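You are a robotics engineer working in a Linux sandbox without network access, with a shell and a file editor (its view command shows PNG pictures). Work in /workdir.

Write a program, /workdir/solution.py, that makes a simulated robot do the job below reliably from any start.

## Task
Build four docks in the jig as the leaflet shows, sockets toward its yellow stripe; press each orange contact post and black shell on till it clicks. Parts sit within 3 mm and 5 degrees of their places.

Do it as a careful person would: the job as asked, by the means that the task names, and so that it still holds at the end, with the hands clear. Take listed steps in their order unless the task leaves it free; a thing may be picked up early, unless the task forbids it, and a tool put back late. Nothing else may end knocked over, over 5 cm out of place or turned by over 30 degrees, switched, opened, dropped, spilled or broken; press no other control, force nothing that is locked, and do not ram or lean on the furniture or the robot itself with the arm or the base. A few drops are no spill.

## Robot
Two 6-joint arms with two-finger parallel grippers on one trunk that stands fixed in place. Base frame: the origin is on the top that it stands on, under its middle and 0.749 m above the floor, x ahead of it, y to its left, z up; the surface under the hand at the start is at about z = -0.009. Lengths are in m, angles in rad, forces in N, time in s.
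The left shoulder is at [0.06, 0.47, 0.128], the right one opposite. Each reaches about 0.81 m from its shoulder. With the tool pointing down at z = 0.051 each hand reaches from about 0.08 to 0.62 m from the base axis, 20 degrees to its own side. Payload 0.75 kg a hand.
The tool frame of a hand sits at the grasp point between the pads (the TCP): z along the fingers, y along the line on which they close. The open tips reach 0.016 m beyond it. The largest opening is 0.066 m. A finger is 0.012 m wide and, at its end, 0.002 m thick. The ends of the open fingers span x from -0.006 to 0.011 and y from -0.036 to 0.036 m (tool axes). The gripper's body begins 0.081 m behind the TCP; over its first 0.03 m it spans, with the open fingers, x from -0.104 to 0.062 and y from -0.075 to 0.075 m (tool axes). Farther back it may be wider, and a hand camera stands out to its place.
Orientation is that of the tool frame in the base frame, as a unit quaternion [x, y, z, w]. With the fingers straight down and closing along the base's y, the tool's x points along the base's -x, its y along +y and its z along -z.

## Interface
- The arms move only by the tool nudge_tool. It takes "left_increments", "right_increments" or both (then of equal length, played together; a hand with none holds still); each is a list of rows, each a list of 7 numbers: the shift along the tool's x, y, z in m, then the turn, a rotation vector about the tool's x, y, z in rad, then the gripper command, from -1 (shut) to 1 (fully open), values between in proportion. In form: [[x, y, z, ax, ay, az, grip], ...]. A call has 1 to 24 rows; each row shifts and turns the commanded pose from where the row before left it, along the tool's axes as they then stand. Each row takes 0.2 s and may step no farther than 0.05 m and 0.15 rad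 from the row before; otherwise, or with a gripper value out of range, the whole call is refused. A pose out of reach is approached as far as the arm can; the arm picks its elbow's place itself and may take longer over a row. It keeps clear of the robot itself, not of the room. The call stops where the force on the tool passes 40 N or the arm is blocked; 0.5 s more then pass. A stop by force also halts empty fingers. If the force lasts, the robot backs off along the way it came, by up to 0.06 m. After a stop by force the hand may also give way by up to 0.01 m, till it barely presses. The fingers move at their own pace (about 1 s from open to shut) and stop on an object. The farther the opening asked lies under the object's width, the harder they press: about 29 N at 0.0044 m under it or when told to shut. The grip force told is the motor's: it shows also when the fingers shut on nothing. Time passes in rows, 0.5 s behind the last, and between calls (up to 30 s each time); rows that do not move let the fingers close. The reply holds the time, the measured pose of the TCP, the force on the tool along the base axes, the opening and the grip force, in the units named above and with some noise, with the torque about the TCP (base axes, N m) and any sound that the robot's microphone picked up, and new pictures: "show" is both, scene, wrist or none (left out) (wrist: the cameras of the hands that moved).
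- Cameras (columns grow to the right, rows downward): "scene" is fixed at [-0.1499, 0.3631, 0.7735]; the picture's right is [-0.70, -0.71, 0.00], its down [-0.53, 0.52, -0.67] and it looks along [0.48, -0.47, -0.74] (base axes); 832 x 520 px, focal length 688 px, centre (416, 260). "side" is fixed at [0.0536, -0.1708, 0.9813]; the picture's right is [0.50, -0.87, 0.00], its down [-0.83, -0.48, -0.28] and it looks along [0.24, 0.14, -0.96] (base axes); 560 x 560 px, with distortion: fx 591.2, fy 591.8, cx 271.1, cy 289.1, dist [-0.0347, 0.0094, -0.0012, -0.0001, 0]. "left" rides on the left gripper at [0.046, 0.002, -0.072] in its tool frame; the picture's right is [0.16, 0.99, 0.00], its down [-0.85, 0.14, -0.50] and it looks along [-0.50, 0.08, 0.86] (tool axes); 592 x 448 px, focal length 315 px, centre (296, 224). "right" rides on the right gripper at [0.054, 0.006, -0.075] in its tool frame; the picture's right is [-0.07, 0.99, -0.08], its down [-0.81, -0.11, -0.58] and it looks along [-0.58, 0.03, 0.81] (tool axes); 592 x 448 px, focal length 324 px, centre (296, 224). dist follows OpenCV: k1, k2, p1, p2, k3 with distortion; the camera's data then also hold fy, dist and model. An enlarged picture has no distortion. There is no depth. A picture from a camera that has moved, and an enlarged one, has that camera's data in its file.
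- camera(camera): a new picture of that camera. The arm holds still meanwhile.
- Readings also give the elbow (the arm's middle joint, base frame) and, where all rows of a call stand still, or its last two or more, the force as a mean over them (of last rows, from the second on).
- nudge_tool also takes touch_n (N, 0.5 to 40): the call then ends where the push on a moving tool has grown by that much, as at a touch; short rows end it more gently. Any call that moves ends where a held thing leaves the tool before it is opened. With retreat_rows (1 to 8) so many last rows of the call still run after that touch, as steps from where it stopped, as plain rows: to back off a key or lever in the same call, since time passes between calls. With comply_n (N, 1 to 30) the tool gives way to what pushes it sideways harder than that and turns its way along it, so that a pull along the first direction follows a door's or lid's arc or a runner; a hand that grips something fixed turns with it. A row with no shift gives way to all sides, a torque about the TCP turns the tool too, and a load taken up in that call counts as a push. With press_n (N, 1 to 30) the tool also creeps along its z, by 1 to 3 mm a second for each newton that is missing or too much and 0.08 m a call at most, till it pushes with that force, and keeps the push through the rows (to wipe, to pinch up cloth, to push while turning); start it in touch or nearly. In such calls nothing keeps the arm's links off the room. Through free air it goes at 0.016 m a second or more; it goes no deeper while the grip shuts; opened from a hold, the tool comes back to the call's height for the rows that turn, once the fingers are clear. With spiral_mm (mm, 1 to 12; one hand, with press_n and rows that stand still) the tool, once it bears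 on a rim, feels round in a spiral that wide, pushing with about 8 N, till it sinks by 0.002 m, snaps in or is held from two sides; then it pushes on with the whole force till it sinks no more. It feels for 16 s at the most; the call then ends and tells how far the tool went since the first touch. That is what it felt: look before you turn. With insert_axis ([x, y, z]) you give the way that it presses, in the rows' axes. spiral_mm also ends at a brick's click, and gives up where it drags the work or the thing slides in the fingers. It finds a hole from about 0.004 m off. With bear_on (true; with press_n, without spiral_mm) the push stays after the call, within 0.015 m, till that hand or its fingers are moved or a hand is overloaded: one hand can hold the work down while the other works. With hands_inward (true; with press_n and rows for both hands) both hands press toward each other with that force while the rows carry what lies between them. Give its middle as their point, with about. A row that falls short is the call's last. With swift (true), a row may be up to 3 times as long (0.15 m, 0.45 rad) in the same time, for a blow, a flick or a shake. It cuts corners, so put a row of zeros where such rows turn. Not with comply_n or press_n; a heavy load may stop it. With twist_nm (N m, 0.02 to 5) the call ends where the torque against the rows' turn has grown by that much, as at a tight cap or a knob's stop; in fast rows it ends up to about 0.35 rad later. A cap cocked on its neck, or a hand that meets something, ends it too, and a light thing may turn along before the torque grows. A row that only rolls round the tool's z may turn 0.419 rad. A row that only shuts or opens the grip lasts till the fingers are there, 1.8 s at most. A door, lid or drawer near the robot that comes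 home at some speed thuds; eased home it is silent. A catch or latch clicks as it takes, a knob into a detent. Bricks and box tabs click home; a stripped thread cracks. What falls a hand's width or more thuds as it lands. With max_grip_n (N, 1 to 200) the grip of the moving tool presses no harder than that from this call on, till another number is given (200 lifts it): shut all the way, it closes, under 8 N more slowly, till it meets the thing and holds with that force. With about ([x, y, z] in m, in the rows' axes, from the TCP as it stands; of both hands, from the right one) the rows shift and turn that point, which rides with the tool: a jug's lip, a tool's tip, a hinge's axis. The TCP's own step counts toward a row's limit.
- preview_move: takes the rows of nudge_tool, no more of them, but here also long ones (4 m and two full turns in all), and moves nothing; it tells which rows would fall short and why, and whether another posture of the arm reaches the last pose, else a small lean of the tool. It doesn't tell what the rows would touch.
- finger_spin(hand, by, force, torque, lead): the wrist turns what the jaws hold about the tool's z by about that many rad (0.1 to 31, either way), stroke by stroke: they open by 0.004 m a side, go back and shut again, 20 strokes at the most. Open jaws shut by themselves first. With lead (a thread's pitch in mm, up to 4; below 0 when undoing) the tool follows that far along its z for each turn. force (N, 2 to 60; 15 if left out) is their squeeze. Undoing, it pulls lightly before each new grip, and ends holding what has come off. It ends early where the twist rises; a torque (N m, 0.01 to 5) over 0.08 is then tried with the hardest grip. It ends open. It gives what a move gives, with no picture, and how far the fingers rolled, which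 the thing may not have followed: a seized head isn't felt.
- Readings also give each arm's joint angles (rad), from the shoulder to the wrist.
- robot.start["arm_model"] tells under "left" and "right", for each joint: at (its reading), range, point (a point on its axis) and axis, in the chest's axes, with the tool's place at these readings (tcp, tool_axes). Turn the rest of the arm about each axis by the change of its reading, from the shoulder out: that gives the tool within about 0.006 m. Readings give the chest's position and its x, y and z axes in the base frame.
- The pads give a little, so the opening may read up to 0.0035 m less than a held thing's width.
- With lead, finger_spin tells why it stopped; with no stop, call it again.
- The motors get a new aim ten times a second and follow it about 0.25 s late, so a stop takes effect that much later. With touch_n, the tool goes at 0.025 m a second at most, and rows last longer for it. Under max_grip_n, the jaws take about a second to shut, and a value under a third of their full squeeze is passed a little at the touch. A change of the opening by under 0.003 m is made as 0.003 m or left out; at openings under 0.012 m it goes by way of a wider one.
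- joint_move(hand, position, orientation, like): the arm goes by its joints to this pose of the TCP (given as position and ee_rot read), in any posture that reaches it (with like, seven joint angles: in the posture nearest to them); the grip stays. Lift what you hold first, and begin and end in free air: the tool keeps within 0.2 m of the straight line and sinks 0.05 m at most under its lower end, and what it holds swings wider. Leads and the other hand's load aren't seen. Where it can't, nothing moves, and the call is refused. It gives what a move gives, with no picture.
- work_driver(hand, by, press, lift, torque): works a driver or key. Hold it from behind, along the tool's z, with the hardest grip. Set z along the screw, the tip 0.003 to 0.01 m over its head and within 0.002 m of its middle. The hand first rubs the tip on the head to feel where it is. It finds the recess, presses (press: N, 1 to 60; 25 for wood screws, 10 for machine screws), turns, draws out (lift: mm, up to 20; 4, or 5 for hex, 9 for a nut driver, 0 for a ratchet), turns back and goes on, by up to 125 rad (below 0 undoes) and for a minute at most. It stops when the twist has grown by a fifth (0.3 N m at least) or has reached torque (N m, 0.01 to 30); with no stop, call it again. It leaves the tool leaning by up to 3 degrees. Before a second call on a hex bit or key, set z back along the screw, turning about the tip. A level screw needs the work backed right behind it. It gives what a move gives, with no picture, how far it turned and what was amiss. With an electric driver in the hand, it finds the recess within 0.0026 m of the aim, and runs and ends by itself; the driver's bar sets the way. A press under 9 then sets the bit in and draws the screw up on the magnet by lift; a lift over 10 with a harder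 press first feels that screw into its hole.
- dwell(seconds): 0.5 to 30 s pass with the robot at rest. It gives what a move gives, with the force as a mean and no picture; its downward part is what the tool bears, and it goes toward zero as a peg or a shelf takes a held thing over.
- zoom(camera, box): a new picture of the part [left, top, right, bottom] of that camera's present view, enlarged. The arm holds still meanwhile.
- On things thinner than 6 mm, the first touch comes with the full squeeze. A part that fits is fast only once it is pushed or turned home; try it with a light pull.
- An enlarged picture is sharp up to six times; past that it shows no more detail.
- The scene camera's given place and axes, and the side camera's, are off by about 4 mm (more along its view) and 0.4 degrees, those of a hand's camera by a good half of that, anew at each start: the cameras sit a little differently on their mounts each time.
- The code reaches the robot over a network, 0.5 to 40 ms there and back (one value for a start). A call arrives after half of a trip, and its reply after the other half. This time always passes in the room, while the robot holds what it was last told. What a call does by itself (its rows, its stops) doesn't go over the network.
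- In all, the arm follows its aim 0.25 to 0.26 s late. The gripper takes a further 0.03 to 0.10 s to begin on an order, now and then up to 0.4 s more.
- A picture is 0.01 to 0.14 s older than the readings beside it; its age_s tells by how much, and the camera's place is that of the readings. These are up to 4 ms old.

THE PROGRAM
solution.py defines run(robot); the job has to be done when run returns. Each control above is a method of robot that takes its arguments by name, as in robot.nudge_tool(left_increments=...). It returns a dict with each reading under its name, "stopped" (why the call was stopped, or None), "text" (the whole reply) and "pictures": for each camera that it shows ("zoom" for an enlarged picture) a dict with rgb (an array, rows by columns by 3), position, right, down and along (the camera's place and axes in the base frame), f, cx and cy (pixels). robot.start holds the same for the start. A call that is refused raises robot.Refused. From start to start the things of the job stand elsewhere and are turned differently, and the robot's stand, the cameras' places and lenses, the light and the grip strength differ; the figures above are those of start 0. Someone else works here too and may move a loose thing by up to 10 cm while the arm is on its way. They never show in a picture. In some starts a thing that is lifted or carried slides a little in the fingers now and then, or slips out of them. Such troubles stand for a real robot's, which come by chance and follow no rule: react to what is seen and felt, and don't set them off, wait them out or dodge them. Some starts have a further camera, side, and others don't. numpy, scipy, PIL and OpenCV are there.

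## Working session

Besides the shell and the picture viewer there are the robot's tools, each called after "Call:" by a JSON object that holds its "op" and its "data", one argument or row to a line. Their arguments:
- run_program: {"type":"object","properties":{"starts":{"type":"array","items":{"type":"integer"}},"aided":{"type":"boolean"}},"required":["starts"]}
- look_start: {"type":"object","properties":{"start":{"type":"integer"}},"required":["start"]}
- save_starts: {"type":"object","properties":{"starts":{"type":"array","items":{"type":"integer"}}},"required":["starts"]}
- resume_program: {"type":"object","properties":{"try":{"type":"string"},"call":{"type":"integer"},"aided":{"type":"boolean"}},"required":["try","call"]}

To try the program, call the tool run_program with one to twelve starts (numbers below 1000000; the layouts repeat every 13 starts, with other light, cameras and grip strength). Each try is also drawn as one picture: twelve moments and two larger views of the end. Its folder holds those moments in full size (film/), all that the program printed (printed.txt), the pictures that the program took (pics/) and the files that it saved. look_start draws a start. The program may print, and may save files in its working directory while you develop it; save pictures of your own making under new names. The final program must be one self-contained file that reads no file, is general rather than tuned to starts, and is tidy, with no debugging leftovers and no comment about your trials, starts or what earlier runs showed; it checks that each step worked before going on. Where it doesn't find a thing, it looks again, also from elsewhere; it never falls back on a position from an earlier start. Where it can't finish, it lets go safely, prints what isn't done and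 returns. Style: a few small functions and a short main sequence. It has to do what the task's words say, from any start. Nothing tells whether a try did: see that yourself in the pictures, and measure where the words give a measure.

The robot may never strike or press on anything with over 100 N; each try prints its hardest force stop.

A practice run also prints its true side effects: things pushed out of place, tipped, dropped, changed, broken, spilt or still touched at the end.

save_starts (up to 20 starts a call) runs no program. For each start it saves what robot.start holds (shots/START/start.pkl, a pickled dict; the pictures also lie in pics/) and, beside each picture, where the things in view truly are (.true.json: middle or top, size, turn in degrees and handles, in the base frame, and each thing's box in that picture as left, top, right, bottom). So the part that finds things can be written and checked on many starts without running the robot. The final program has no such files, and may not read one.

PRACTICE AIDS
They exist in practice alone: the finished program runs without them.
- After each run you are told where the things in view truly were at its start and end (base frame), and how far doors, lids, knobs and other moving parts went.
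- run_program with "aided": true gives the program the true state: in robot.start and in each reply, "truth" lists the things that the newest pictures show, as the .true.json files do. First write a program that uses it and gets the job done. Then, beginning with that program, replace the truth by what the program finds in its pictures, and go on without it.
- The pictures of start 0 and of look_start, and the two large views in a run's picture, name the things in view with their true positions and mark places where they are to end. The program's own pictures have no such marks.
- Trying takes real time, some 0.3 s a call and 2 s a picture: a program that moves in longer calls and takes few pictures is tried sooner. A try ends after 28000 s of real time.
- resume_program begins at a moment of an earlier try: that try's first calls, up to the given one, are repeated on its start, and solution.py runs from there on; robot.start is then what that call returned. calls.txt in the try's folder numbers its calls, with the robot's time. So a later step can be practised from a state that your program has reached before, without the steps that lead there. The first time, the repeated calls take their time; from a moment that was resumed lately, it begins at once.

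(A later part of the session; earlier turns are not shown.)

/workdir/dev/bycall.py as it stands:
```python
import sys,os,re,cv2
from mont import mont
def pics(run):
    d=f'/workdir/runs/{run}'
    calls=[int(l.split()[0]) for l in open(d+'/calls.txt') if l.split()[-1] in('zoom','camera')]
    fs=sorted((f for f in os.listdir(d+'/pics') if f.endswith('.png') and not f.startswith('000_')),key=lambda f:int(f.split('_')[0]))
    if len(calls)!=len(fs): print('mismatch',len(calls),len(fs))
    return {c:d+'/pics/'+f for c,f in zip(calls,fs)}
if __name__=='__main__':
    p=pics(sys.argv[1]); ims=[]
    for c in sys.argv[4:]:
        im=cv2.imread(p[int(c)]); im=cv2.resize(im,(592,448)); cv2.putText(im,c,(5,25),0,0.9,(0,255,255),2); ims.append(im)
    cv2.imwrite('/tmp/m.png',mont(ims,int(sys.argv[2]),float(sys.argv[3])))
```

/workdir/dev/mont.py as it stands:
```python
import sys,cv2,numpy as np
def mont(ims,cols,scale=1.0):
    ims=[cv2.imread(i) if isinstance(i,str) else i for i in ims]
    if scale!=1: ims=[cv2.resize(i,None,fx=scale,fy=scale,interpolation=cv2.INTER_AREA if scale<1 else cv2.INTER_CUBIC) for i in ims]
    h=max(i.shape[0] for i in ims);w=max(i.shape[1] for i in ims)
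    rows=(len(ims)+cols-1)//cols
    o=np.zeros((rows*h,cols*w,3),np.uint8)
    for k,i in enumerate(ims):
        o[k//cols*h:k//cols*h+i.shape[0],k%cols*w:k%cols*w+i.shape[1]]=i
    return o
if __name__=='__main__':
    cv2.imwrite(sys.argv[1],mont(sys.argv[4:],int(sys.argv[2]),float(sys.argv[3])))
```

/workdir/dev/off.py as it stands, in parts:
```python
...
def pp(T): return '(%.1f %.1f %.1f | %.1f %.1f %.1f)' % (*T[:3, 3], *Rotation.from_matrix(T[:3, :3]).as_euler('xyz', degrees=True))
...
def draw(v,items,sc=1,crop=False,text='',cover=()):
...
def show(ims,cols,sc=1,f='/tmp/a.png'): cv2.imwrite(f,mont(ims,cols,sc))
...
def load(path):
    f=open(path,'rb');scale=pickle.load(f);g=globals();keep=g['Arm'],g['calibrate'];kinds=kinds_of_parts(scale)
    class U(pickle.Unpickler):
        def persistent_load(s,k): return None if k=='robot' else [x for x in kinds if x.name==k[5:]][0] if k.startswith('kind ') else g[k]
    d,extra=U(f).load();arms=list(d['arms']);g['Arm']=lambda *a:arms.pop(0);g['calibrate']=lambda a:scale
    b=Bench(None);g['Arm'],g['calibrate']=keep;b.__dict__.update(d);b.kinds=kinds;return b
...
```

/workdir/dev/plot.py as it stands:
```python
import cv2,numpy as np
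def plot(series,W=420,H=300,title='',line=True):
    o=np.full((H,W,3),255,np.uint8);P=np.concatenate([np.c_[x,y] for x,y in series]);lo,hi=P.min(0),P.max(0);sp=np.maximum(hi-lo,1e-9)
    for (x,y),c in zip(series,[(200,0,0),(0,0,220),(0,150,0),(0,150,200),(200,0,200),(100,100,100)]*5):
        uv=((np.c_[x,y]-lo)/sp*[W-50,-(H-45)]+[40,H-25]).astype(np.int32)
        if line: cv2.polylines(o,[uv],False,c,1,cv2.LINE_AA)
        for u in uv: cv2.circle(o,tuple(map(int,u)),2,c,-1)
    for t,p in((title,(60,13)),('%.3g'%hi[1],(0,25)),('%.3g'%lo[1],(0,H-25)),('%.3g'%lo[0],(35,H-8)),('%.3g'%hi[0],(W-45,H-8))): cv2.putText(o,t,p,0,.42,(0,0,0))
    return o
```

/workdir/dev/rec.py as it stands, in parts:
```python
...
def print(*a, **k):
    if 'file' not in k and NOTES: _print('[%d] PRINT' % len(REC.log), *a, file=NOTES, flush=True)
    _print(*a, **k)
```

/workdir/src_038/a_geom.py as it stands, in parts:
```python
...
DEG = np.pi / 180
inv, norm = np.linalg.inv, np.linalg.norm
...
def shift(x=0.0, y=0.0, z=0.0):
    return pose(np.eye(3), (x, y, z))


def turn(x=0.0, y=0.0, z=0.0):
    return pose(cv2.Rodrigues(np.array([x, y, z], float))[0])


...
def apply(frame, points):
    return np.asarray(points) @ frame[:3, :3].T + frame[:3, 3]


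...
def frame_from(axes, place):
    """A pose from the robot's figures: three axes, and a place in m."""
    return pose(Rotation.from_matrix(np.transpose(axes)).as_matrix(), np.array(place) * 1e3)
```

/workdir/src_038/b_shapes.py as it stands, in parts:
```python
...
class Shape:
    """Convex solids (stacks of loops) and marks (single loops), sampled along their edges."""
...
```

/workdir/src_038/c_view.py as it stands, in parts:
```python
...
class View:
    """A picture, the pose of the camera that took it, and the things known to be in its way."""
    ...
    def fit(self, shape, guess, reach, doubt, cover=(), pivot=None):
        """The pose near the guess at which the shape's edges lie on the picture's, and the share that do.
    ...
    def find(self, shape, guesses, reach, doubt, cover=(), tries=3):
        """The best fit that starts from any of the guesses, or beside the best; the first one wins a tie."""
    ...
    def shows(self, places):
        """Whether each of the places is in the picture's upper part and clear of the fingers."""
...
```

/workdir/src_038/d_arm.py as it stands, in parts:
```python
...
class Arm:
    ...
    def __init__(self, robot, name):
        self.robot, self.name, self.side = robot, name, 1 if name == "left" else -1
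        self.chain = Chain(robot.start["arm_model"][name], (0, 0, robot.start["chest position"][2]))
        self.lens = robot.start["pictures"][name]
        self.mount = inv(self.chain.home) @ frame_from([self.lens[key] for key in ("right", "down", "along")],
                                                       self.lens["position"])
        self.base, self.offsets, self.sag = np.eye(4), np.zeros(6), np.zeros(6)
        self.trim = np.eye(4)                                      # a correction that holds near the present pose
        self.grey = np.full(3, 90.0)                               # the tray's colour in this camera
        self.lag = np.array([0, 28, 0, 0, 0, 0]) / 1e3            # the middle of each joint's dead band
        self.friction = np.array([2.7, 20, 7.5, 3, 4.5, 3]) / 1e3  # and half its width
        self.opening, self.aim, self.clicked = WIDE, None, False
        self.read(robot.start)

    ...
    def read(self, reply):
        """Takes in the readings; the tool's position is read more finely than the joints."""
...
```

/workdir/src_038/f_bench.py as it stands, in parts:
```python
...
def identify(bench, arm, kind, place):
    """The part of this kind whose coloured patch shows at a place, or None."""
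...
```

```bash
cd /workdir/dev; cat > z1.py <<'E'
exec(open('off.py').read())
import json
from bycall import pics
P=pics('038_start302'); b=load('/workdir/runs/028_start107/state_802.pkl')
def pic(c): return dict(json.load(open(P[c][:-4]+'.json')),rgb=cv2.imread(P[c])[...,::-1].copy())
def cam(p): return frame_from([p[k] for k in('right','down','along')],p['position'])
arm=b.arms[1]; p=pic(766)
v=View(p,arm.base@cam(p),[])
sh=[q for q in b.loose if q.kind.name=='shell'][0]
S=Shape([*b.jig.pieces,*[apply(sh.pose,x) for x in sh.kind.shape.pieces],*b.tray.pieces[:4]],step=2)
C=v.camera
G=[C@turn(a*DEG,c*DEG,d*DEG)@shift(z=z)@inv(C) for a in(-3,0,3) for c in(-3,0,3) for d in(-4,-2,0,2,4) for z in(-8,0,8)]
T,s=v.find(S,G,15,(20,20,20,.1,.1,.1),(),8);T,s=v.fit(S,T,3,(20,20,20,.1,.1,.1),()); print(pp(T),s)
fix=inv(T)@arm.base; v=View(p,fix@cam(p),[]); z=View(pic(767),fix@cam(pic(767)),[])
arm.look=lambda *a:z; ims=[draw(v,[(S,np.eye(4))])]
for place in ((268,32),(275,38),(262,25)):
    r=identify(b,arm,b.kinds[4],np.r_[place,4.3]); print(r and (pp(r.pose),z.shows(r.corners).mean()))
    if r: ims.append(draw(z,[(r.kind.shape,r.pose)]))
show(ims,2)
E
python z1.py
```

```text
(-6.2 20.2 -6.9 | 2.1 0.5 0.0) 0.7890083909523241Traceback (most recent call last):
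  File "/workdir/dev/z1.py", line 17, in <module>
    r=identify(b,arm,b.kinds[4],np.r_[place,4.3]); print(r and (pp(r.pose),z.shows(r.corners).mean()))
  File "/workdir/src/f_bench.py", line 257, in identify
    sure = score > 0.86 - 0.14 * view.shows(apply(found, shape.corners)).mean()
                                 ~~~~~~~~~~^^^^^^^^^^^^^^^^^^^^^^^^^^^^^
  File "/workdir/src/c_view.py", line 125, in shows
    fingers, hand = self.cover[0]
                    ~~~~~~~~~~^^^
IndexError: list index out of range
```

View /tmp/a.png

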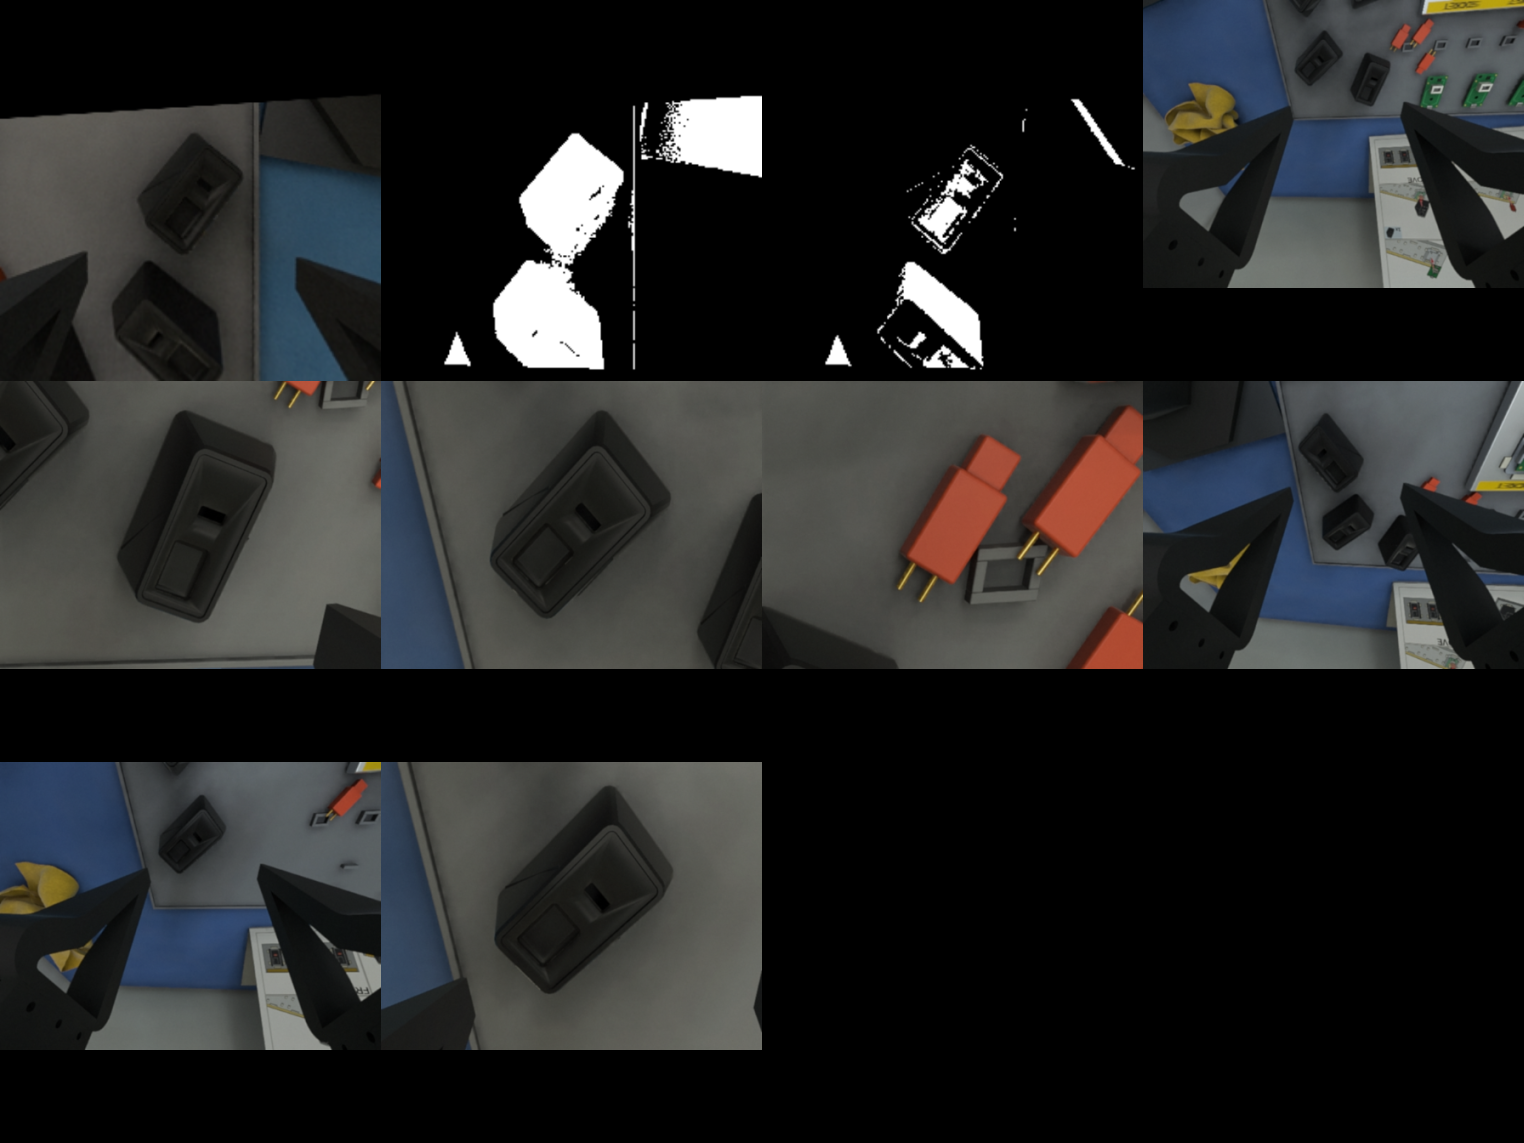

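```bash
cd /workdir; ls; wc -l src/*; cat src/f_bench.py
```

```text
dev
pics
runs
shots
solution.py
solution_030.py
src
src_022
src_025
src_027
src_028
src_029
src_030
src_038
start0
   92 src/a_geom.py
  154 src/b_shapes.py
  157 src/c_view.py
  264 src/d_arm.py
   90 src/e_calib.py
  288 src/f_bench.py
  165 src/g_plan.py
  417 src/h_hand.py
 1627 total


# ---------------------------------------------------------------- the parts

@dataclass(eq=False)
class Grip:
    hand: np.ndarray      # in the part's frame
    width: float
    cost: float
    ledge: bool = False   # whether the part has a ledge just under the fingertips


@dataclass(eq=False)
class Kind:
    name: str
    shape: Shape
    colour: str     # it is spotted by a patch of this colour,
    patch: tuple    # which has this place on it
    breadth: int    # and about this breadth
    lies: list      # the ways in which it may lie
    grips: list     # the ways in which it may be held
    seats: list     # its poses in a nest, which are all as good
    lead: float     # how far above its seat it begins to engage
    aim: float      # how well it must be lined up by then
    on: int = 0     # the part of the dock that it goes on
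    clicks: bool = False


@dataclass(eq=False)
class Part:
    kind: Kind
    pose: np.ndarray

    @property
    def middle(self):
        return apply(self.pose, self.kind.shape.middle)

    @property
    def corners(self):
        return apply(self.pose, self.kind.shape.corners)


def bedded(frame, kind):
    """A part's pose, made level and set at the height of its seat."""
    return shift(*frame[:2, 3], kind.seats[0][2, 3]) @ turn(z=yaw_of(frame))


def yawed(tilt, step, span=360):
    """A tilt, turned about the vertical in steps; all three in degrees."""
    return [turn(z=yaw * DEG) @ turn(*np.multiply(tilt, DEG)) for yaw in range(0, span, step)]


def kinds_of_parts(scale):
    """The five kinds of parts, in the leaflet's order."""
    def grips(width, y, z, lean, yaws=(90, 270), rolls=(0,), cost=0.0, ledge=False):
        return [Grip(shift(0, y * scale, z * scale + 4 * abs(np.sin(pitch))) @ turn(z=yaw * DEG)
                     @ turn(x=roll * DEG) @ turn(y=pitch), width * scale, cost + 0.4 * abs(roll), ledge)
                for yaw in yaws for roll in rolls for pitch in np.arange(-lean, lean + 1, 8) * DEG]

    def lying(width, spin, closing, cost):
        return [Grip(shift(z=16 * scale) @ turn(z=(spin + face) * DEG) @ turn(x=90 * DEG) @ turn(z=(closing + yaw) * DEG)
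                     @ shift(z=-1) @ turn(y=pitch * DEG), width * scale, cost)
                for face in (0, 180) for yaw in (0, 180) for pitch in range(-32, 33, 16)]

    def seats(y, z, step=360):
        return [shift(0, y * scale, z * scale) @ spun for spun in yawed((), step)]

    lying_post = lying(13.2, 0, 90, 0) + lying(8.5, 90, 90, 0) + lying(31, 0, 0, 2) + lying(31, 90, 0, 2)
    toppled_post = yawed([90], 10) + yawed([0, 90], 10)
    toppled_shell = [lie for tilt in ([0, 100], [0, -100], [95], [-95]) for lie in yawed(tilt, 8)]
    return [Kind("plate", plate_shape(scale), "yellow", (2.9, 25.7, 2.5), 5, lies=yawed((), 6),
                 grips=grips(35.8, 0, 5.9, 24, ledge=True), seats=seats(0, 0), lead=2.4, aim=0.4),
            Kind("board", board_shape(scale), "green", (0, 4, 7), 25, lies=yawed((), 6),
                 grips=grips(15.1, -8.41, 4, 32), seats=seats(0, 5.3), lead=13.6, aim=0.7),
            Kind("ring", ring_shape(scale), "yellow", (0, 0, 5), 15, lies=[turn(), *yawed([90], 15, 180)],
                 grips=grips(18.1, 0, 3, 48, range(0, 360, 30)), seats=seats(10.55, 6.7, 30), lead=12.2, aim=0.6),
            Kind("post", post_shape(scale), "orange", (0, 0, 16), 9, lies=yawed((), 10, 180) + toppled_post,
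                 grips=grips(13.2, 0, 14, 48) + grips(8.5, 0, 15, 48, (0, 180), cost=3) + lying_post,
                 seats=seats(-8.41, 7.9, 180), lead=7.2, aim=0.35, on=1, clicks=True),
            Kind("shell", shell_shape(scale), "black", (0, 0, 18), 45, lies=yawed((), 6) + toppled_shell,
                 grips=grips(39, 0, 15, 48, rolls=(0, -10, 10)) + grips(59, 0, 22, 52, (0, 180), cost=3),
                 seats=seats(0, 2.5), lead=7.0, aim=0.4, clicks=True)]


class Bench:
    """What is known of the work place, in the jig's frame."""

    def __init__(self, robot):
        self.arms = [Arm(robot, "left"), Arm(robot, "right")]
        self.scale = calibrate(self.arms)
        self.jig, self.kinds = jig_shape(self.scale), kinds_of_parts(self.scale)
        self.tray, self.leaflet, self.robot = tray_shape(self.scale), leaflet_shape(self.scale), robot_shape(self.arms)
        self.nests = [shift(x * self.scale) for x in NESTS]
        self.loose, self.docks = [], [[] for _ in NESTS]
        self.clicks = set()   # the nests and kinds of the parts that were heard to click
        self.busy = None      # the arm that is out
        self.tried = []       # the arms and poses used since the last part went in

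    @property
    def parts(self):
        return sum(self.docks, self.loose)

    @property
    def fixtures(self):
        return [(self.robot, self.arms[0].base), *((shape, np.eye(4)) for shape in (self.leaflet, self.tray, self.jig))]

    def knows(self, part):
        near = 0.5 * part.kind.shape.radius + 2
        return any(other.kind is part.kind and norm(other.middle - part.middle) < near for other in self.parts)

    def forget(self, part):
        self.loose = [other for other in self.loose if other is not part]

    def enrol(self, part, nest):
        """Counts a part as one of a dock."""
        self.forget(part)
        self.docks[nest].append(Part(part.kind, bedded(part.pose, part.kind)))
        self.tried = []

    def stock(self, kind):
        return [part for part in self.loose if part.kind is kind]

    def loose_in(self, nest):
        """The loose parts that reach into a nest."""
        return [part for part in self.loose if (abs(part.corners - self.nests[nest][:3, 3])[:, :2] < (23, 33)).all(1).any()]

    def lacking(self, nest):
        return [kind for kind in self.kinds if all(part.kind is not kind for part in self.docks[nest])]

    def from_pole(self, places):
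        return places[..., :2] - self.arms[0].base[:2, 3]

    def floor(self, place):
        """The height of the jig, the tray or the table at a place."""
        x, y = np.divide(place[:2], self.scale)
        return self.scale * (0 if abs(x) < 145 and abs(y) < 49 else TRAY if abs(x) < 341 and -56 < y < 199 else TABLE)

    def around(self, place, reach, *but):
        """The shapes and poses of the parts near a place."""
        return [(part.kind.shape, part.pose) for part in self.parts if part not in but and norm(part.middle - place) < reach]

    def skyline(self, way, reach):
        """The height of what stands within reach of each place on a way."""
        tops = np.full(len(way), 3.0)
        for part in self.parts:
            near = norm(way - part.middle[:2], axis=1) < reach + norm((part.corners - part.middle)[:, :2], axis=1).max()
            tops[near] = np.maximum(tops[near], part.corners[:, 2].max())
        return tops

    def route(self, start, end, radius):
        """Places 5 mm apart on a short way that carries a thing of this radius past tall things rather than over them."""
        def burden(way):
            return (self.skyline(way, 0.6 * radius) + 8).sum() + 1e3 * (norm(self.from_pole(way), axis=1).min() < 160)
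        detours = [bends for y in (-75, 75, 125) for bends in ([(end[0], y)], [(start[0], y), (end[0], y)])]
        ways = [np.array([start, *bends, end]) for bends in [[], *detours[:6 if radius else 0]]]
        return min((spaced(way, 5) for way in ways), key=burden)

    def travel(self, arm, goal, hanging=0.0, radius=0.0):
        """Brings a hand and its load to a pose; the other hand makes room, and turns are made away from the pole."""
        if self.busy not in (None, arm):
            self.park()
        self.busy, arm.trim = arm, np.eye(4)
        goal = arm.eased(goal)
        for hand in (arm.hand, goal) * (norm(between(arm.hand, goal)[3:]) > 0.5).item():
            out = self.from_pole(hand[:3, 3])
            if norm(out) < 180:
                place = hand[:2, 3] + unit(out) * (205 - norm(out))
                self.hop(arm, arm.eased(shift(*place, 60 + hanging) @ turn(z=yaw_of(hand))), hanging, radius)
        self.hop(arm, goal, hanging, radius)

    def face(self, arm, target, distance, yaw=0.0):
        """Brings a hand's camera to bear on a place, with the fingers wide open."""
        arm.opening, arm.trim = WIDE, np.eye(4)
        self.travel(arm, arm.facing(target, distance, yaw))

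    def hop(self, arm, goal, hanging, radius):
        """Moves a hand to a pose, just high enough to clear what is in between."""
        start, end, lean = arm.hand[:3, 3], goal[:3, 3], max(tilt_of(arm.hand), tilt_of(goal))
        way = self.route(start[:2], end[:2], radius)
        clear = self.skyline(way, max(radius, 20 + max(arm.width, arm.opening) / 2) + 8 + 170 * lean ** 2) + hanging + 14
        ramps = (clear - 0.7 * abs(lengths(way)[:, None] - lengths(way))).max(1)
        heights = np.maximum(ramps, np.linspace(start[2], end[2], len(way)))
        if heights[0] > start[2] + 3:
            arm.go(arm.eased(shift(z=heights[0] - start[2]) @ arm.hand), pace=12)
        above = arm.eased(shift(z=heights[-1] - end[2]) @ goal) if heights[-1] > end[2] + 3 else goal
        arm.trace(np.c_[way, heights], above, pace=18)
        if above is not goal:
            arm.go(goal, pace=12)

    def attempt(self, step, *details):
        """Runs a step and tells whether it went well; if not, says why and frees the hand."""
        try:
            step(self, *details)
            return True
        except Trouble as trouble:
            print(f"Setback: {trouble}.")
        with contextlib.suppress(Trouble):
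            if self.busy:
                self.busy.withdraw()
        return False

    def park(self):
        """Takes the hand that is out back to its rest."""
        if self.busy:
            self.travel(self.busy, self.busy.base @ self.busy.rest())
            self.busy.jump(self.busy.rest())
            self.busy = None


# ---------------------------------------------------------------- finding the parts

def next_patch(bench, places, mask, eye, kind, tried):
    """The likeliest place in a mask of its colour for one more part of this kind, or None."""
    low, mask = places[0, 0], np.uint8(mask)
    feet = [np.minimum(apply(bench.arms[0].base, piece.reshape(-1, 3)), (1e3, 1e3, 0.6 * eye[2]))
            for piece in bench.robot.pieces]
    known = [part.corners for part in bench.parts if part.kind.colour == kind.colour and part.kind.breadth >= kind.breadth]
    for corners in (outline(145, 6, 0, y=44.6) * bench.scale, *feet, *known):
        blot(mask, (eye + (corners - eye) * (low[2] - eye[2]) / (corners[:, 2:] - eye[2]) - low)[:, :2], 2)
    _, labels, stats, _ = cv2.connectedComponentsWithStats(mask)
    mask[stats[labels, cv2.CC_STAT_AREA] > 1200 + 8 * kind.breadth ** 2] = 0
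    share = cv2.GaussianBlur(cv2.blur(np.float32(mask), (kind.breadth,) * 2), (0, 0), kind.breadth / 5)
    share = np.pad(share[40:-40, 40:-40], 40) * (places[..., 1] < 215 * bench.scale)
    for place in tried:
        cv2.circle(share, np.int32(place - low)[:2].tolist(), max(12, kind.breadth // 2), 0, -1)
    return places[np.unravel_index(share.argmax(), share.shape)] if share.max() > 0.45 else None


def grounded(bench, shape, frame, eye):
    """A pose seen from the eye, laid flat if it nearly is, and brought nearer if it lies under the floor."""
    middle = apply(frame, shape.middle)
    if norm(between(frame, flattened(frame))) * shape.radius < 2:
        frame = pose(flattened(frame)[:3, :3], middle) @ shift(*-shape.middle)
    corners = apply(frame, shape.corners)
    sunk = np.clip(min(map(bench.floor, corners)) - corners[:, 2].min(), 0, 12)
    return shift(*(eye - middle) * sunk / (eye - middle)[2]) @ frame


def identify(bench, arm, kind, place):
    """The part of this kind whose coloured patch shows at a place, or None."""
    shape, view = kind.shape, arm.look([place], kind.shape.radius + norm(kind.patch - kind.shape.middle) + 10)
    guesses = []
    for lie in kind.lies:
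        patch = apply(lie, kind.patch)
        height = bench.floor(place) + patch[2] - apply(lie, shape.corners)[:, 2].min()
        guesses.append(shift(*view.on_level(view.pixels(place), height) - patch) @ lie)
    cover = bench.around(place, 90)
    fits = [view.find(shape, guesses, 0.4 * shape.radius, (10, 10, 6, 0.01, 0.01, 0.2), cover, 6)]
    if 0.35 < fits[0][1] < 0.94:
        starts = [moved(fits[0][0] @ shift(*kind.patch), np.r_[0, 0, 0, 0, 0, yaw * DEG]) for yaw in (0, -8, 8, 180)]
        tilts = [np.r_[0, 0, 0, lean * DEG * spun[:3, 0]] for spun in yawed((), 45) for lean in (12, 25, 40)]
        guesses = [moved(start, tilt) @ inv(shift(*kind.patch))
                   for start in [*starts, guesses[0] @ shift(*kind.patch)] for tilt in [np.zeros(6), *tilts]]
        fits.append(view.find(shape, guesses, 0.4 * shape.radius, (10, 10, 6, 0.2, 0.2, 0.2), cover, 12))
    evidence = [(score - 0.5) * view.edges(shape, found, ())[3].sum() for found, score in fits]
    found, score = fits[int(evidence[-1] > 1.12 * abs(evidence[0]))]
    sure = score > 0.86 - 0.14 * view.shows(apply(found, shape.corners)).mean()
    return Part(kind, grounded(bench, shape, found, view.camera[:3, 3])) if sure else None


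def scan(bench, arm, target, distance, reach, yaw=0.0):
    """Looks anew at the loose parts within reach of a place."""
    target = np.r_[target[:2], TRAY]
    bench.face(arm, target, distance, yaw)
    view, tray = arm.look(), level_grid((-320, 60), (320, 180), TRAY)
    if view.shows(tray).mean() > 0.1:
        arm.grey = np.median(view.colours(tray)[view.shows(tray)], 0)
    bench.loose = [part for part in bench.loose if abs(part.middle - target)[:2].max() > reach - part.kind.shape.radius
                   or not view.shows(part.corners).all()]
    for kind in bench.kinds[::-1]:
        places, tried = level_grid(target - reach - 40, target + reach + 40, TRAY + kind.patch[2]), []
        mask = coloured(view.colours(places) / arm.grey, kind.colour) & view.shows(places)
        while len(tried) < 8 and (place := next_patch(bench, places, mask, view.camera[:3, 3], kind, tried)) is not None:
            tried.append(place)
            part = identify(bench, arm, kind, place)
            if part and not bench.knows(part):
                bench.loose.append(part)


def survey(bench, kinds, yaws=(0, 50, -50)):
    """Looks over the bench, if need be from several sides, till all parts of these kinds are known."""
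    likely = [(80, 110), (255, 115), (255, 10)]
    rest = [(200, -90), (70, -90), (75, 10), (390, 20), (380, 130), (170, 170), (0, 170)]
    for yaw, places, arm in itertools.product(yaws, (likely, rest), bench.arms):
        for x, y in places:
            if all(sum(part.kind is kind for part in bench.parts) >= len(NESTS) for kind in kinds):
                return
            bench.attempt(scan, arm, np.array([-arm.side * x, y]) * bench.scale, 290, 135, arm.side * yaw * DEG)
```

```bash
cd /workdir; cat src/h_hand.py
```

```text
# ---------------------------------------------------------------- handling

def track(bench, view, part, reach, tilt, yaws=(0,)):
    """Finds a part near where it is thought to lie, and tilted about so much from that; tells whether it is there."""
    guesses = [moved(part.pose, np.r_[0, 0, z, 0, 0, yaw * DEG]) for yaw in yaws for z in (0, -3.5, 3.5)]
    cover = bench.around(part.middle, 130, part)
    found, score = view.find(part.kind.shape, guesses, reach, (5, 5, 5, tilt, tilt, 0.15), cover, 2)
    if score > 0.68:
        part.pose = found
    return score > 0.68


def track_held(bench, view, part, hand):
    """Finds a part in the fingers, where it mostly stays put, or else sinks, rises or swings; tells whether it is there."""
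    shape, cover = part.kind.shape, bench.around(part.middle, 130, part)

    def fitted(slide, swing):
        pivot = hand @ turn(y=np.arctan2(hand[2, 0], hand[2, 2])) if slide else hand
        guess = pivot @ turn(y=swing * DEG) @ shift(z=slide) @ inv(pivot) @ part.pose
        found, score = view.fit(shape, guess, 1.2, (0.04, 0.5, 2, 0.005, 0.02, 0.02), cover, pivot)
        return found, score - 0.03 * bool(slide) - 0.05 * bool(swing)

    def freed(guess):
        found, score = view.fit(shape, guess, 1.2, (2, 2, 3, 0.1, 0.1, 0.1), cover, hand)
        return found, score - 2 / shape.radius   # the smaller the part, the less one picture tells of its distance
    best = fitted(0, 0)
    if best[1] < 0.9:
        slipped = best_of(itertools.starmap(fitted, itertools.product((0, -3, -6, 3), (0, -10, 10, -20, 20))))
        best = best_of([slipped, freed(slipped[0]), freed(best[0])])
    if best[1] < 0.72:
        found, score = view.find(shape, [part.pose, best[0]], 6, (3, 3, 3, 0.1, 0.1, 0.1), cover, 2)
        best = best_of([best, (found, score - 0.07)])
    part.pose = best[0]
    return best[1] > 0.6


def sight_nest(bench, arm, view, nest, cover=()):
    """Corrects the arm, and a picture that it took of a nest, by where the jig shows in it."""
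    place = bench.nests[nest]
    cover = [*cover, *bench.around(place[:3, 3], 120)]
    tilt = place @ turn(*between(np.eye(4), arm.trim)[3:5]) @ inv(place)   # as calibrated: a close view tells little of it
    site, score = view.find(bench.jig, [shift(z=z) @ tilt for z in (0, -3, 3)], 6, (5, 5, 5, 0.004, 0.004, 0.02), cover, 2)
    if score < 0.52:
        raise Trouble("the jig is not where it was")
    arm.trim, view.camera = inv(site) @ arm.trim, inv(site) @ view.camera
    view.cover = [(shape, inv(site) @ place) for shape, place in view.cover]


def refit(bench, view, part, cover=()):
    """Brings the pose of a dock's part up to date, as far as a picture shows it; False if it shows that the part is gone."""
    cover = [*cover, *bench.around(part.middle, 110, part)]
    found, score = view.fit(part.kind.shape, part.pose, 1.5, (1, 1, 0.1, 0.002, 0.002, 0.02), cover)
    if score > 0.6:
        part.pose = moved(part.pose, between(part.pose, found) * (1, 1, 0, 0, 0, 1))
    return score > 0.44


def in_seat(bench, part, nest):
    """Whether a part lies flat in its place in a nest."""
    offs = min((part.corners - Part(part.kind, bench.nests[nest] @ seat).corners for seat in part.kind.seats), key=norm)
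    return (norm(offs.mean(0)[:2]) < 2.6 and norm(offs[:, :2], axis=1).max() < 4.5
            and -4 < offs[:, 2].max() < min(2.8, 0.6 * part.kind.lead))


class Hold:
    """A part on its way in a hand."""

    def __init__(self, bench, move):
        self.bench, self.move, self.arm, self.part = bench, move, move.arm, move.part
        self.origin, self.goal, self.held = move.part.pose, move.goal, inv(move.grip.hand)
        self.drift = np.zeros(2)   # how the part strayed when it was last lowered

    def pick(self):
        """Takes the part, steering by the camera."""
        bench, arm, part, grip = self.bench, self.arm, self.part, self.move.grip
        clear = max(4, apply(self.held, part.kind.shape.corners)[:, 2].max())
        bench.travel(arm, part.pose @ grip.hand @ shift(z=clear + 22))
        arm.grip(self.move.opening)
        for above, slack in ((clear + 4, (0.9, 0.9, 2)), (0, (0.9, 0.9, 0.9))):
            tilt = 0.004 + 0.3 * norm(between(part.pose, flattened(part.pose)))
            if not track(bench, arm.look(part.corners, 12), part, 8, tilt):
                raise Trouble(f"a {part.kind.name} is not where it was")
            arm.go(part.pose @ grip.hand @ shift(z=above + 0.7), pace=4)
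            if (inv(part.pose @ grip.hand) @ arm.hand)[2, 3] < above + 6:
                arm.settle(part.pose @ grip.hand @ shift(z=above), (*slack, 0.025, 0.025, 0.025))
        if norm((arm.hand - part.pose @ grip.hand)[:3, 3]) > 3:
            raise Trouble(f"the fingers did not get round a {part.kind.name}")
        self.clasp()
        self.origin, self.held = part.pose, inv(arm.hand) @ part.pose
        self.held = shift(y=-apply(self.held, grip.hand[:3, 3])[1]) @ self.held
        bench.forget(part)
        arm.lift(arm.hand[2, 3] + 12)
        self.see()

    def clasp(self):
        """Brings the hand to rest, on the part's ledge if it has one, and shuts the fingers, gently at first."""
        arm, grip = self.arm, self.move.grip
        arm.push(0)
        if grip.ledge:
            arm.grip(grip.width + 1.5)
            arm.go(arm.hand @ shift(z=-4), pace=2, learn=False)
            arm.push(0)
        for force in (7, 200):
            arm.grip(0, force)
            if abs(arm.width - grip.width) > 2 + 0.15 * grip.width:
                arm.grip(self.move.opening)
                raise Trouble(f"a {self.part.kind.name} was not gripped")

    def see(self):
        """Measures how the part sits in the fingers; gives the picture, which shows the goal too if that is near."""
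        arm, part = self.arm, self.part
        part.pose = arm.hand @ self.held
        goal = self.goal if norm((self.goal - part.pose)[:2, 3]) < 60 else part.pose
        view = arm.look(np.r_[part.corners, apply(goal, part.kind.shape.corners)], 25)
        if not (arm.holding and track_held(self.bench, view, part, arm.hand)):
            raise Trouble(f"a {part.kind.name} has slipped")
        self.held = inv(arm.hand) @ part.pose
        return view

    def over(self, height):
        """The hand's pose with the part so far above its goal."""
        return shift(z=height) @ self.goal @ inv(self.held)

    def carry(self, height, aside=0.0):
        """Brings the part to so far above and beside its goal."""
        shape, goal = self.part.kind.shape, shift(x=aside) @ self.over(height)
        hanging = max(hand[2, 3] - apply(hand @ self.held, shape.corners)[:, 2].min() for hand in (self.arm.hand, goal))
        self.bench.travel(self.arm, goal, hanging, shape.radius)

    def let_go(self):
        arm = self.arm
        arm.push(0)
        self.part.pose = arm.hand @ self.held
        arm.grip(max(self.move.grip.width, arm.width + 1) + RELEASE)
        self.bench.loose.append(self.part)
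        arm.lift(self.part.corners[:, 2].max() + 18)

    def set_down(self):
        """Lowers the part at its goal till it bears on something, and lets it go."""
        arm = self.arm
        self.carry(12)
        with contextlib.suppress(Trouble):
            self.see()
        arm.settle(self.over(8), (2, 2, 2, 0.015, 0.015, 0.04), self.held)
        for depth in (3, 6, 9):
            arm.go(self.over(-depth), pace=2, learn=False)
            if (arm.hand - self.over(-depth))[2, 3] > 2.5:
                break
        self.let_go()

    def miss(self, nest):
        """Looks at the part and at the dock that it goes on; gives how far it is from its seat."""
        bench, kind, dock = self.bench, self.part.kind, self.bench.docks[nest]
        view = self.see()
        sight_nest(bench, self.arm, view, nest, [(kind.shape, self.part.pose)])
        self.part.pose = self.arm.hand @ self.held
        for other in dock:
            if not refit(bench, view, other, [(kind.shape, self.part.pose)]):
                raise Trouble(f"the {other.kind.name} in nest {nest + 1} has moved")
        play = dock[kind.on].pose @ inv(bench.nests[nest] @ dock[kind.on].kind.seats[0]) if dock else np.eye(4)
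        self.goal = shift(*-self.drift) @ play @ self.move.goal
        return between(self.goal, self.part.pose)

    def line_up(self, nest, height, aim):
        """Looks and corrects till the part hangs so far above its seat, to within aim."""
        slack = np.array([aim, aim, 1.2, 0.02, 0.02, 0.012])
        self.arm.go(self.over(height), pace=4)
        for _ in range(6):
            if (abs(self.miss(nest) - (0, 0, height, 0, 0, 0)) < slack * (1, 1, 1.5, 1.5, 1.5, 1.5)).all():
                break
            self.arm.settle(self.over(height), slack, self.held)

    def press(self, hardest, hand):
        """Bears down harder and harder till the part clicks, the hand slides from this pose, or the force gets too high."""
        arm = self.arm
        for force in range(6, hardest + 1, 3):
            slide = (arm.hand - hand)[:3, 3]
            if not arm.clicked and norm(slide[:2]) < 8 and slide[2] > -4 and arm.force < 33:
                arm.push(force)

    def press_on_top(self):
        """Presses a part that stands in its seat home with the fingertips, which shut lightly round any pins on it."""
        arm, shape = self.arm, self.part.kind.shape
        top = pose(self.over(0)[:3, :3], apply(self.goal, shape.pieces[0][-1].mean(0)))
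        arm.grip(14)
        for height in (10, 4):
            arm.go(shift(z=height) @ top, pace=4)
            arm.settle(shift(z=height) @ top, (0.7, 0.7, 1.2, 0.03, 0.03, 0.03))
        arm.grip(0, 7)
        try:
            arm.go(shift(z=-2) @ top, pace=2, learn=False)
            self.press(30, top)
            arm.push(0)
        finally:
            arm.withdraw()
        if not arm.clicked:
            raise Trouble(f"a {self.part.kind.name} did not click")

    def seat(self, nest):
        """Brings the part into its seat, presses it home if it is one that clicks, and lets it go."""
        arm, kind = self.arm, self.part.kind
        top = max([kind.lead, *(part.corners[:, 2].max() - self.goal[2, 3] for part in self.bench.docks[nest])])
        covers = kind is self.bench.kinds[-1]
        if covers:   # a last look at what it will hide
            self.carry(top + 20, np.copysign(48, (self.origin - self.goal)[0, 3]))
            self.miss(nest)
        self.carry(top + 10)
        self.miss(nest)
        if covers:
            self.line_up(nest, top - 10, 1.0)
        for _ in range(7):
            self.line_up(nest, kind.lead + 2.2, kind.aim)
            arm.go(self.over(-2), pace=2, learn=False)
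            miss = self.miss(nest)
            if miss[2] < min(0.7 * kind.lead - 0.8, 3.2) or arm.clicked:
                break
            self.drift = np.clip(0.5 * miss[:2], -0.6, 0.6)
        else:
            raise Trouble(f"a {kind.name} does not go into its seat")
        if kind.clicks:
            self.press(21, arm.hand)
        self.let_go()
        if kind.clicks and not arm.clicked:
            self.press_on_top()
        self.part.pose = self.goal

    def carry_out(self, nest):
        """Makes the move. If that fails, what is still held is put back, unless it has clicked home."""
        arm = self.arm
        arm.clicked = False
        try:
            self.pick()
            if in_seat(self.bench, Part(self.part.kind, self.goal), nest):
                self.seat(nest)
            else:
                self.set_down()
        except Trouble:
            if arm.clicked:
                self.part.pose = self.goal
                return arm.withdraw()
            if arm.holding:
                self.goal = self.origin
                with contextlib.suppress(Trouble):
                    self.set_down()
            self.bench.forget(self.part)
            raise


# ---------------------------------------------------------------- the job

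def inspect(bench, arm, part, nest):
    """Checks by the camera that a part that was let go is in its seat."""
    view = arm.look(part.corners, 60 - part.kind.shape.radius)
    sight_nest(bench, arm, view, nest)
    if not (track(bench, view, part, 3, 0.03) and in_seat(bench, part, nest)):
        bench.forget(part)
        raise Trouble(f"a {part.kind.name} is not in its seat")


def choose(bench, kind, nest):
    """Plans the next move, after a close look at the part that it takes and at what lies beside that."""
    for look_closely in (True, False):
        if not bench.stock(kind):
            survey(bench, [kind])
        parts = bench.stock(kind)
        if not parts:
            raise Trouble(f"no {kind.name} was found")
        move = plan(bench, parts, nest)
        if look_closely:
            scan(bench, move.arm, move.part.middle, 200, 35 + kind.shape.radius, (0, 0, 0.6, -0.6)[len(bench.tried) // 2 % 4])
    return move


def add_part(bench, kind, nest):
    """One move toward having a part of this kind in a nest."""
    move = choose(bench, kind, nest)
    bench.tried += [(move.arm, place @ move.grip.hand) for place in (move.part.pose, move.goal)]
    Hold(bench, move).carry_out(nest)
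    if in_seat(bench, Part(kind, move.goal), nest):
        if kind.clicks:
            bench.clicks.add((nest, kind))
        else:
            inspect(bench, move.arm, move.part, nest)
        bench.enrol(move.part, nest)


def accept_part(bench, part, nest):
    """Takes a close look at a part that was found in its seat, and leaves it there."""
    arm = bench.busy or bench.arms[nest // 2]
    bench.face(arm, part.middle, 160)
    inspect(bench, arm, part, nest)
    bench.enrol(part, nest)


def plainest(dock):
    """The part of a dock that shows best from above."""
    return max(dock, key=lambda part: part.kind.breadth)


def recheck(bench, arm, nest):
    """Looks at where a dock is and at which parts it still has."""
    dock, middle = bench.docks[nest], bench.nests[nest][:3, 3]
    view, top = arm.look([middle], 60), plainest(dock)
    sight_nest(bench, arm, view, nest)
    places = [inv(top.pose) @ part.pose for part in dock]
    there = track(bench, view, top, 25, 0.03, sorted(range(-40, 41, 5), key=abs))
    base = bedded(top.pose, top.kind) if in_seat(bench, top, nest) else top.pose
    for part, place in zip(dock, places):
        part.pose = base @ place
    kept = [part for part in dock if part.kind.clicks or refit(bench, view, part)]
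    dock[:] = kept if there and kept[:2] == dock[:2] else []


def review(bench, nest):
    """Looks anew at a nest and at what lies near it. A dock that is hidden by its loose shell is taken to be as it was."""
    arm, middle = bench.busy or bench.arms[nest // 2], bench.nests[nest][:3, 3]
    scan(bench, arm, middle, 215, 90)
    if bench.docks[nest] and not any([part.kind] == bench.lacking(nest) == bench.kinds[-1:] for part in bench.loose_in(nest)):
        for part in bench.loose_in(nest):
            bench.forget(part)
        recheck(bench, arm, nest)
        scan(bench, arm, middle, 215, 90)


def straighten(bench, nest):
    """Puts a dock that has come out of its nest back into it, as one piece."""
    dock, top = bench.docks[nest], plainest(bench.docks[nest])
    places = {part: inv(dock[0].pose) @ part.pose for part in dock}
    outer = top if top.kind.clicks else dock[0]
    grips = [replace(grip, hand=places[outer] @ grip.hand) for grip in outer.kind.grips]
    shape = Shape([apply(places[part], piece) for part in dock for piece in part.kind.shape.pieces])
    whole = Part(replace(dock[0].kind, name="dock", grips=grips, shape=shape), dock[0].pose)
    bench.docks[nest] = []
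    bench.loose.append(whole)
    try:
        Hold(bench, plan(bench, [whole], nest)).carry_out(nest)
    finally:
        bench.forget(whole)
        bench.docks[nest] = [Part(part.kind, whole.pose @ place) for part, place in places.items()]


def askew(bench, nest):
    return bool(bench.docks[nest]) and not in_seat(bench, plainest(bench.docks[nest]), nest)


def advance(bench, nest):
    """The next step for a nest: counts a part that is in it, clears a stray one, adds one, or straightens the dock."""
    wanted = None if askew(bench, nest) else bench.lacking(nest)[0]
    seated = [part for part in bench.loose_in(nest) if part.kind is wanted and in_seat(bench, part, nest)]
    strays = [part for part in bench.loose_in(nest) if part.kind is not wanted]
    if seated and (not wanted.clicks or (nest, wanted) in bench.clicks):
        accept_part(bench, seated[0], nest)
    elif strays:
        Hold(bench, plan_aside(bench, max(strays, key=lambda part: part.middle[2]), nest)).carry_out(nest)
    elif wanted:
        add_part(bench, wanted, nest)
    else:
        straighten(bench, nest)


def look_again(bench, nest):
    """After a setback, looks at the dock, at where the hand was, and for the part that it was after."""
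    arm = bench.busy or bench.arms[0]
    place = arm.hand[:3, 3]
    review(bench, nest)
    scan(bench, arm, place, 250, 120)
    survey(bench, bench.lacking(nest)[:1], (0,))


def build_dock(bench, nest):
    """Works on a dock till it is done or there have been too many setbacks; a part that can't be found counts as several."""
    setbacks = 0
    for _ in range(30):
        if setbacks < 10 and (bench.lacking(nest) or askew(bench, nest)) and not bench.attempt(advance, nest):
            bench.attempt(look_again, nest)
            setbacks += 1 if all(map(bench.stock, bench.lacking(nest)[:1])) else 4


def report(bench):
    """Prints what is done and what isn't."""
    for nest in range(len(NESTS)):
        faults = [f"lacks its {kind.name}" for kind in bench.lacking(nest)] + ["is out of place"] * askew(bench, nest)
        print(f"Dock {nest + 1} {', '.join(faults) or 'is done'}.")


def set_up(robot):
    """The bench, with the arms calibrated and the parts looked for; None if that fails."""
    for _ in range(3):
        try:
            bench = Bench(robot)
            survey(bench, bench.kinds, (0,))
            return bench
        except Trouble as trouble:
            print(f"Setback: {trouble}.")
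    return None


def building_order(bench):
    """The leaflet's first nest, then the others from the outside in: the middle ones serve to pass parts between the arms."""
    return [0, *sorted(range(1, len(NESTS)), key=lambda nest: -abs((inv(bench.arms[0].base) @ bench.nests[nest])[1, 3]))]


def run(robot):
    """Builds the docks one by one, then looks each one over and mends what is amiss."""
    bench = set_up(robot)
    if bench is None:
        print("No dock is built.")
        return
    for nest in building_order(bench):
        build_dock(bench, nest)
    for nest in range(len(NESTS)):
        bench.attempt(review, nest)
        build_dock(bench, nest)
    bench.attempt(Bench.park)
    report(bench)
```

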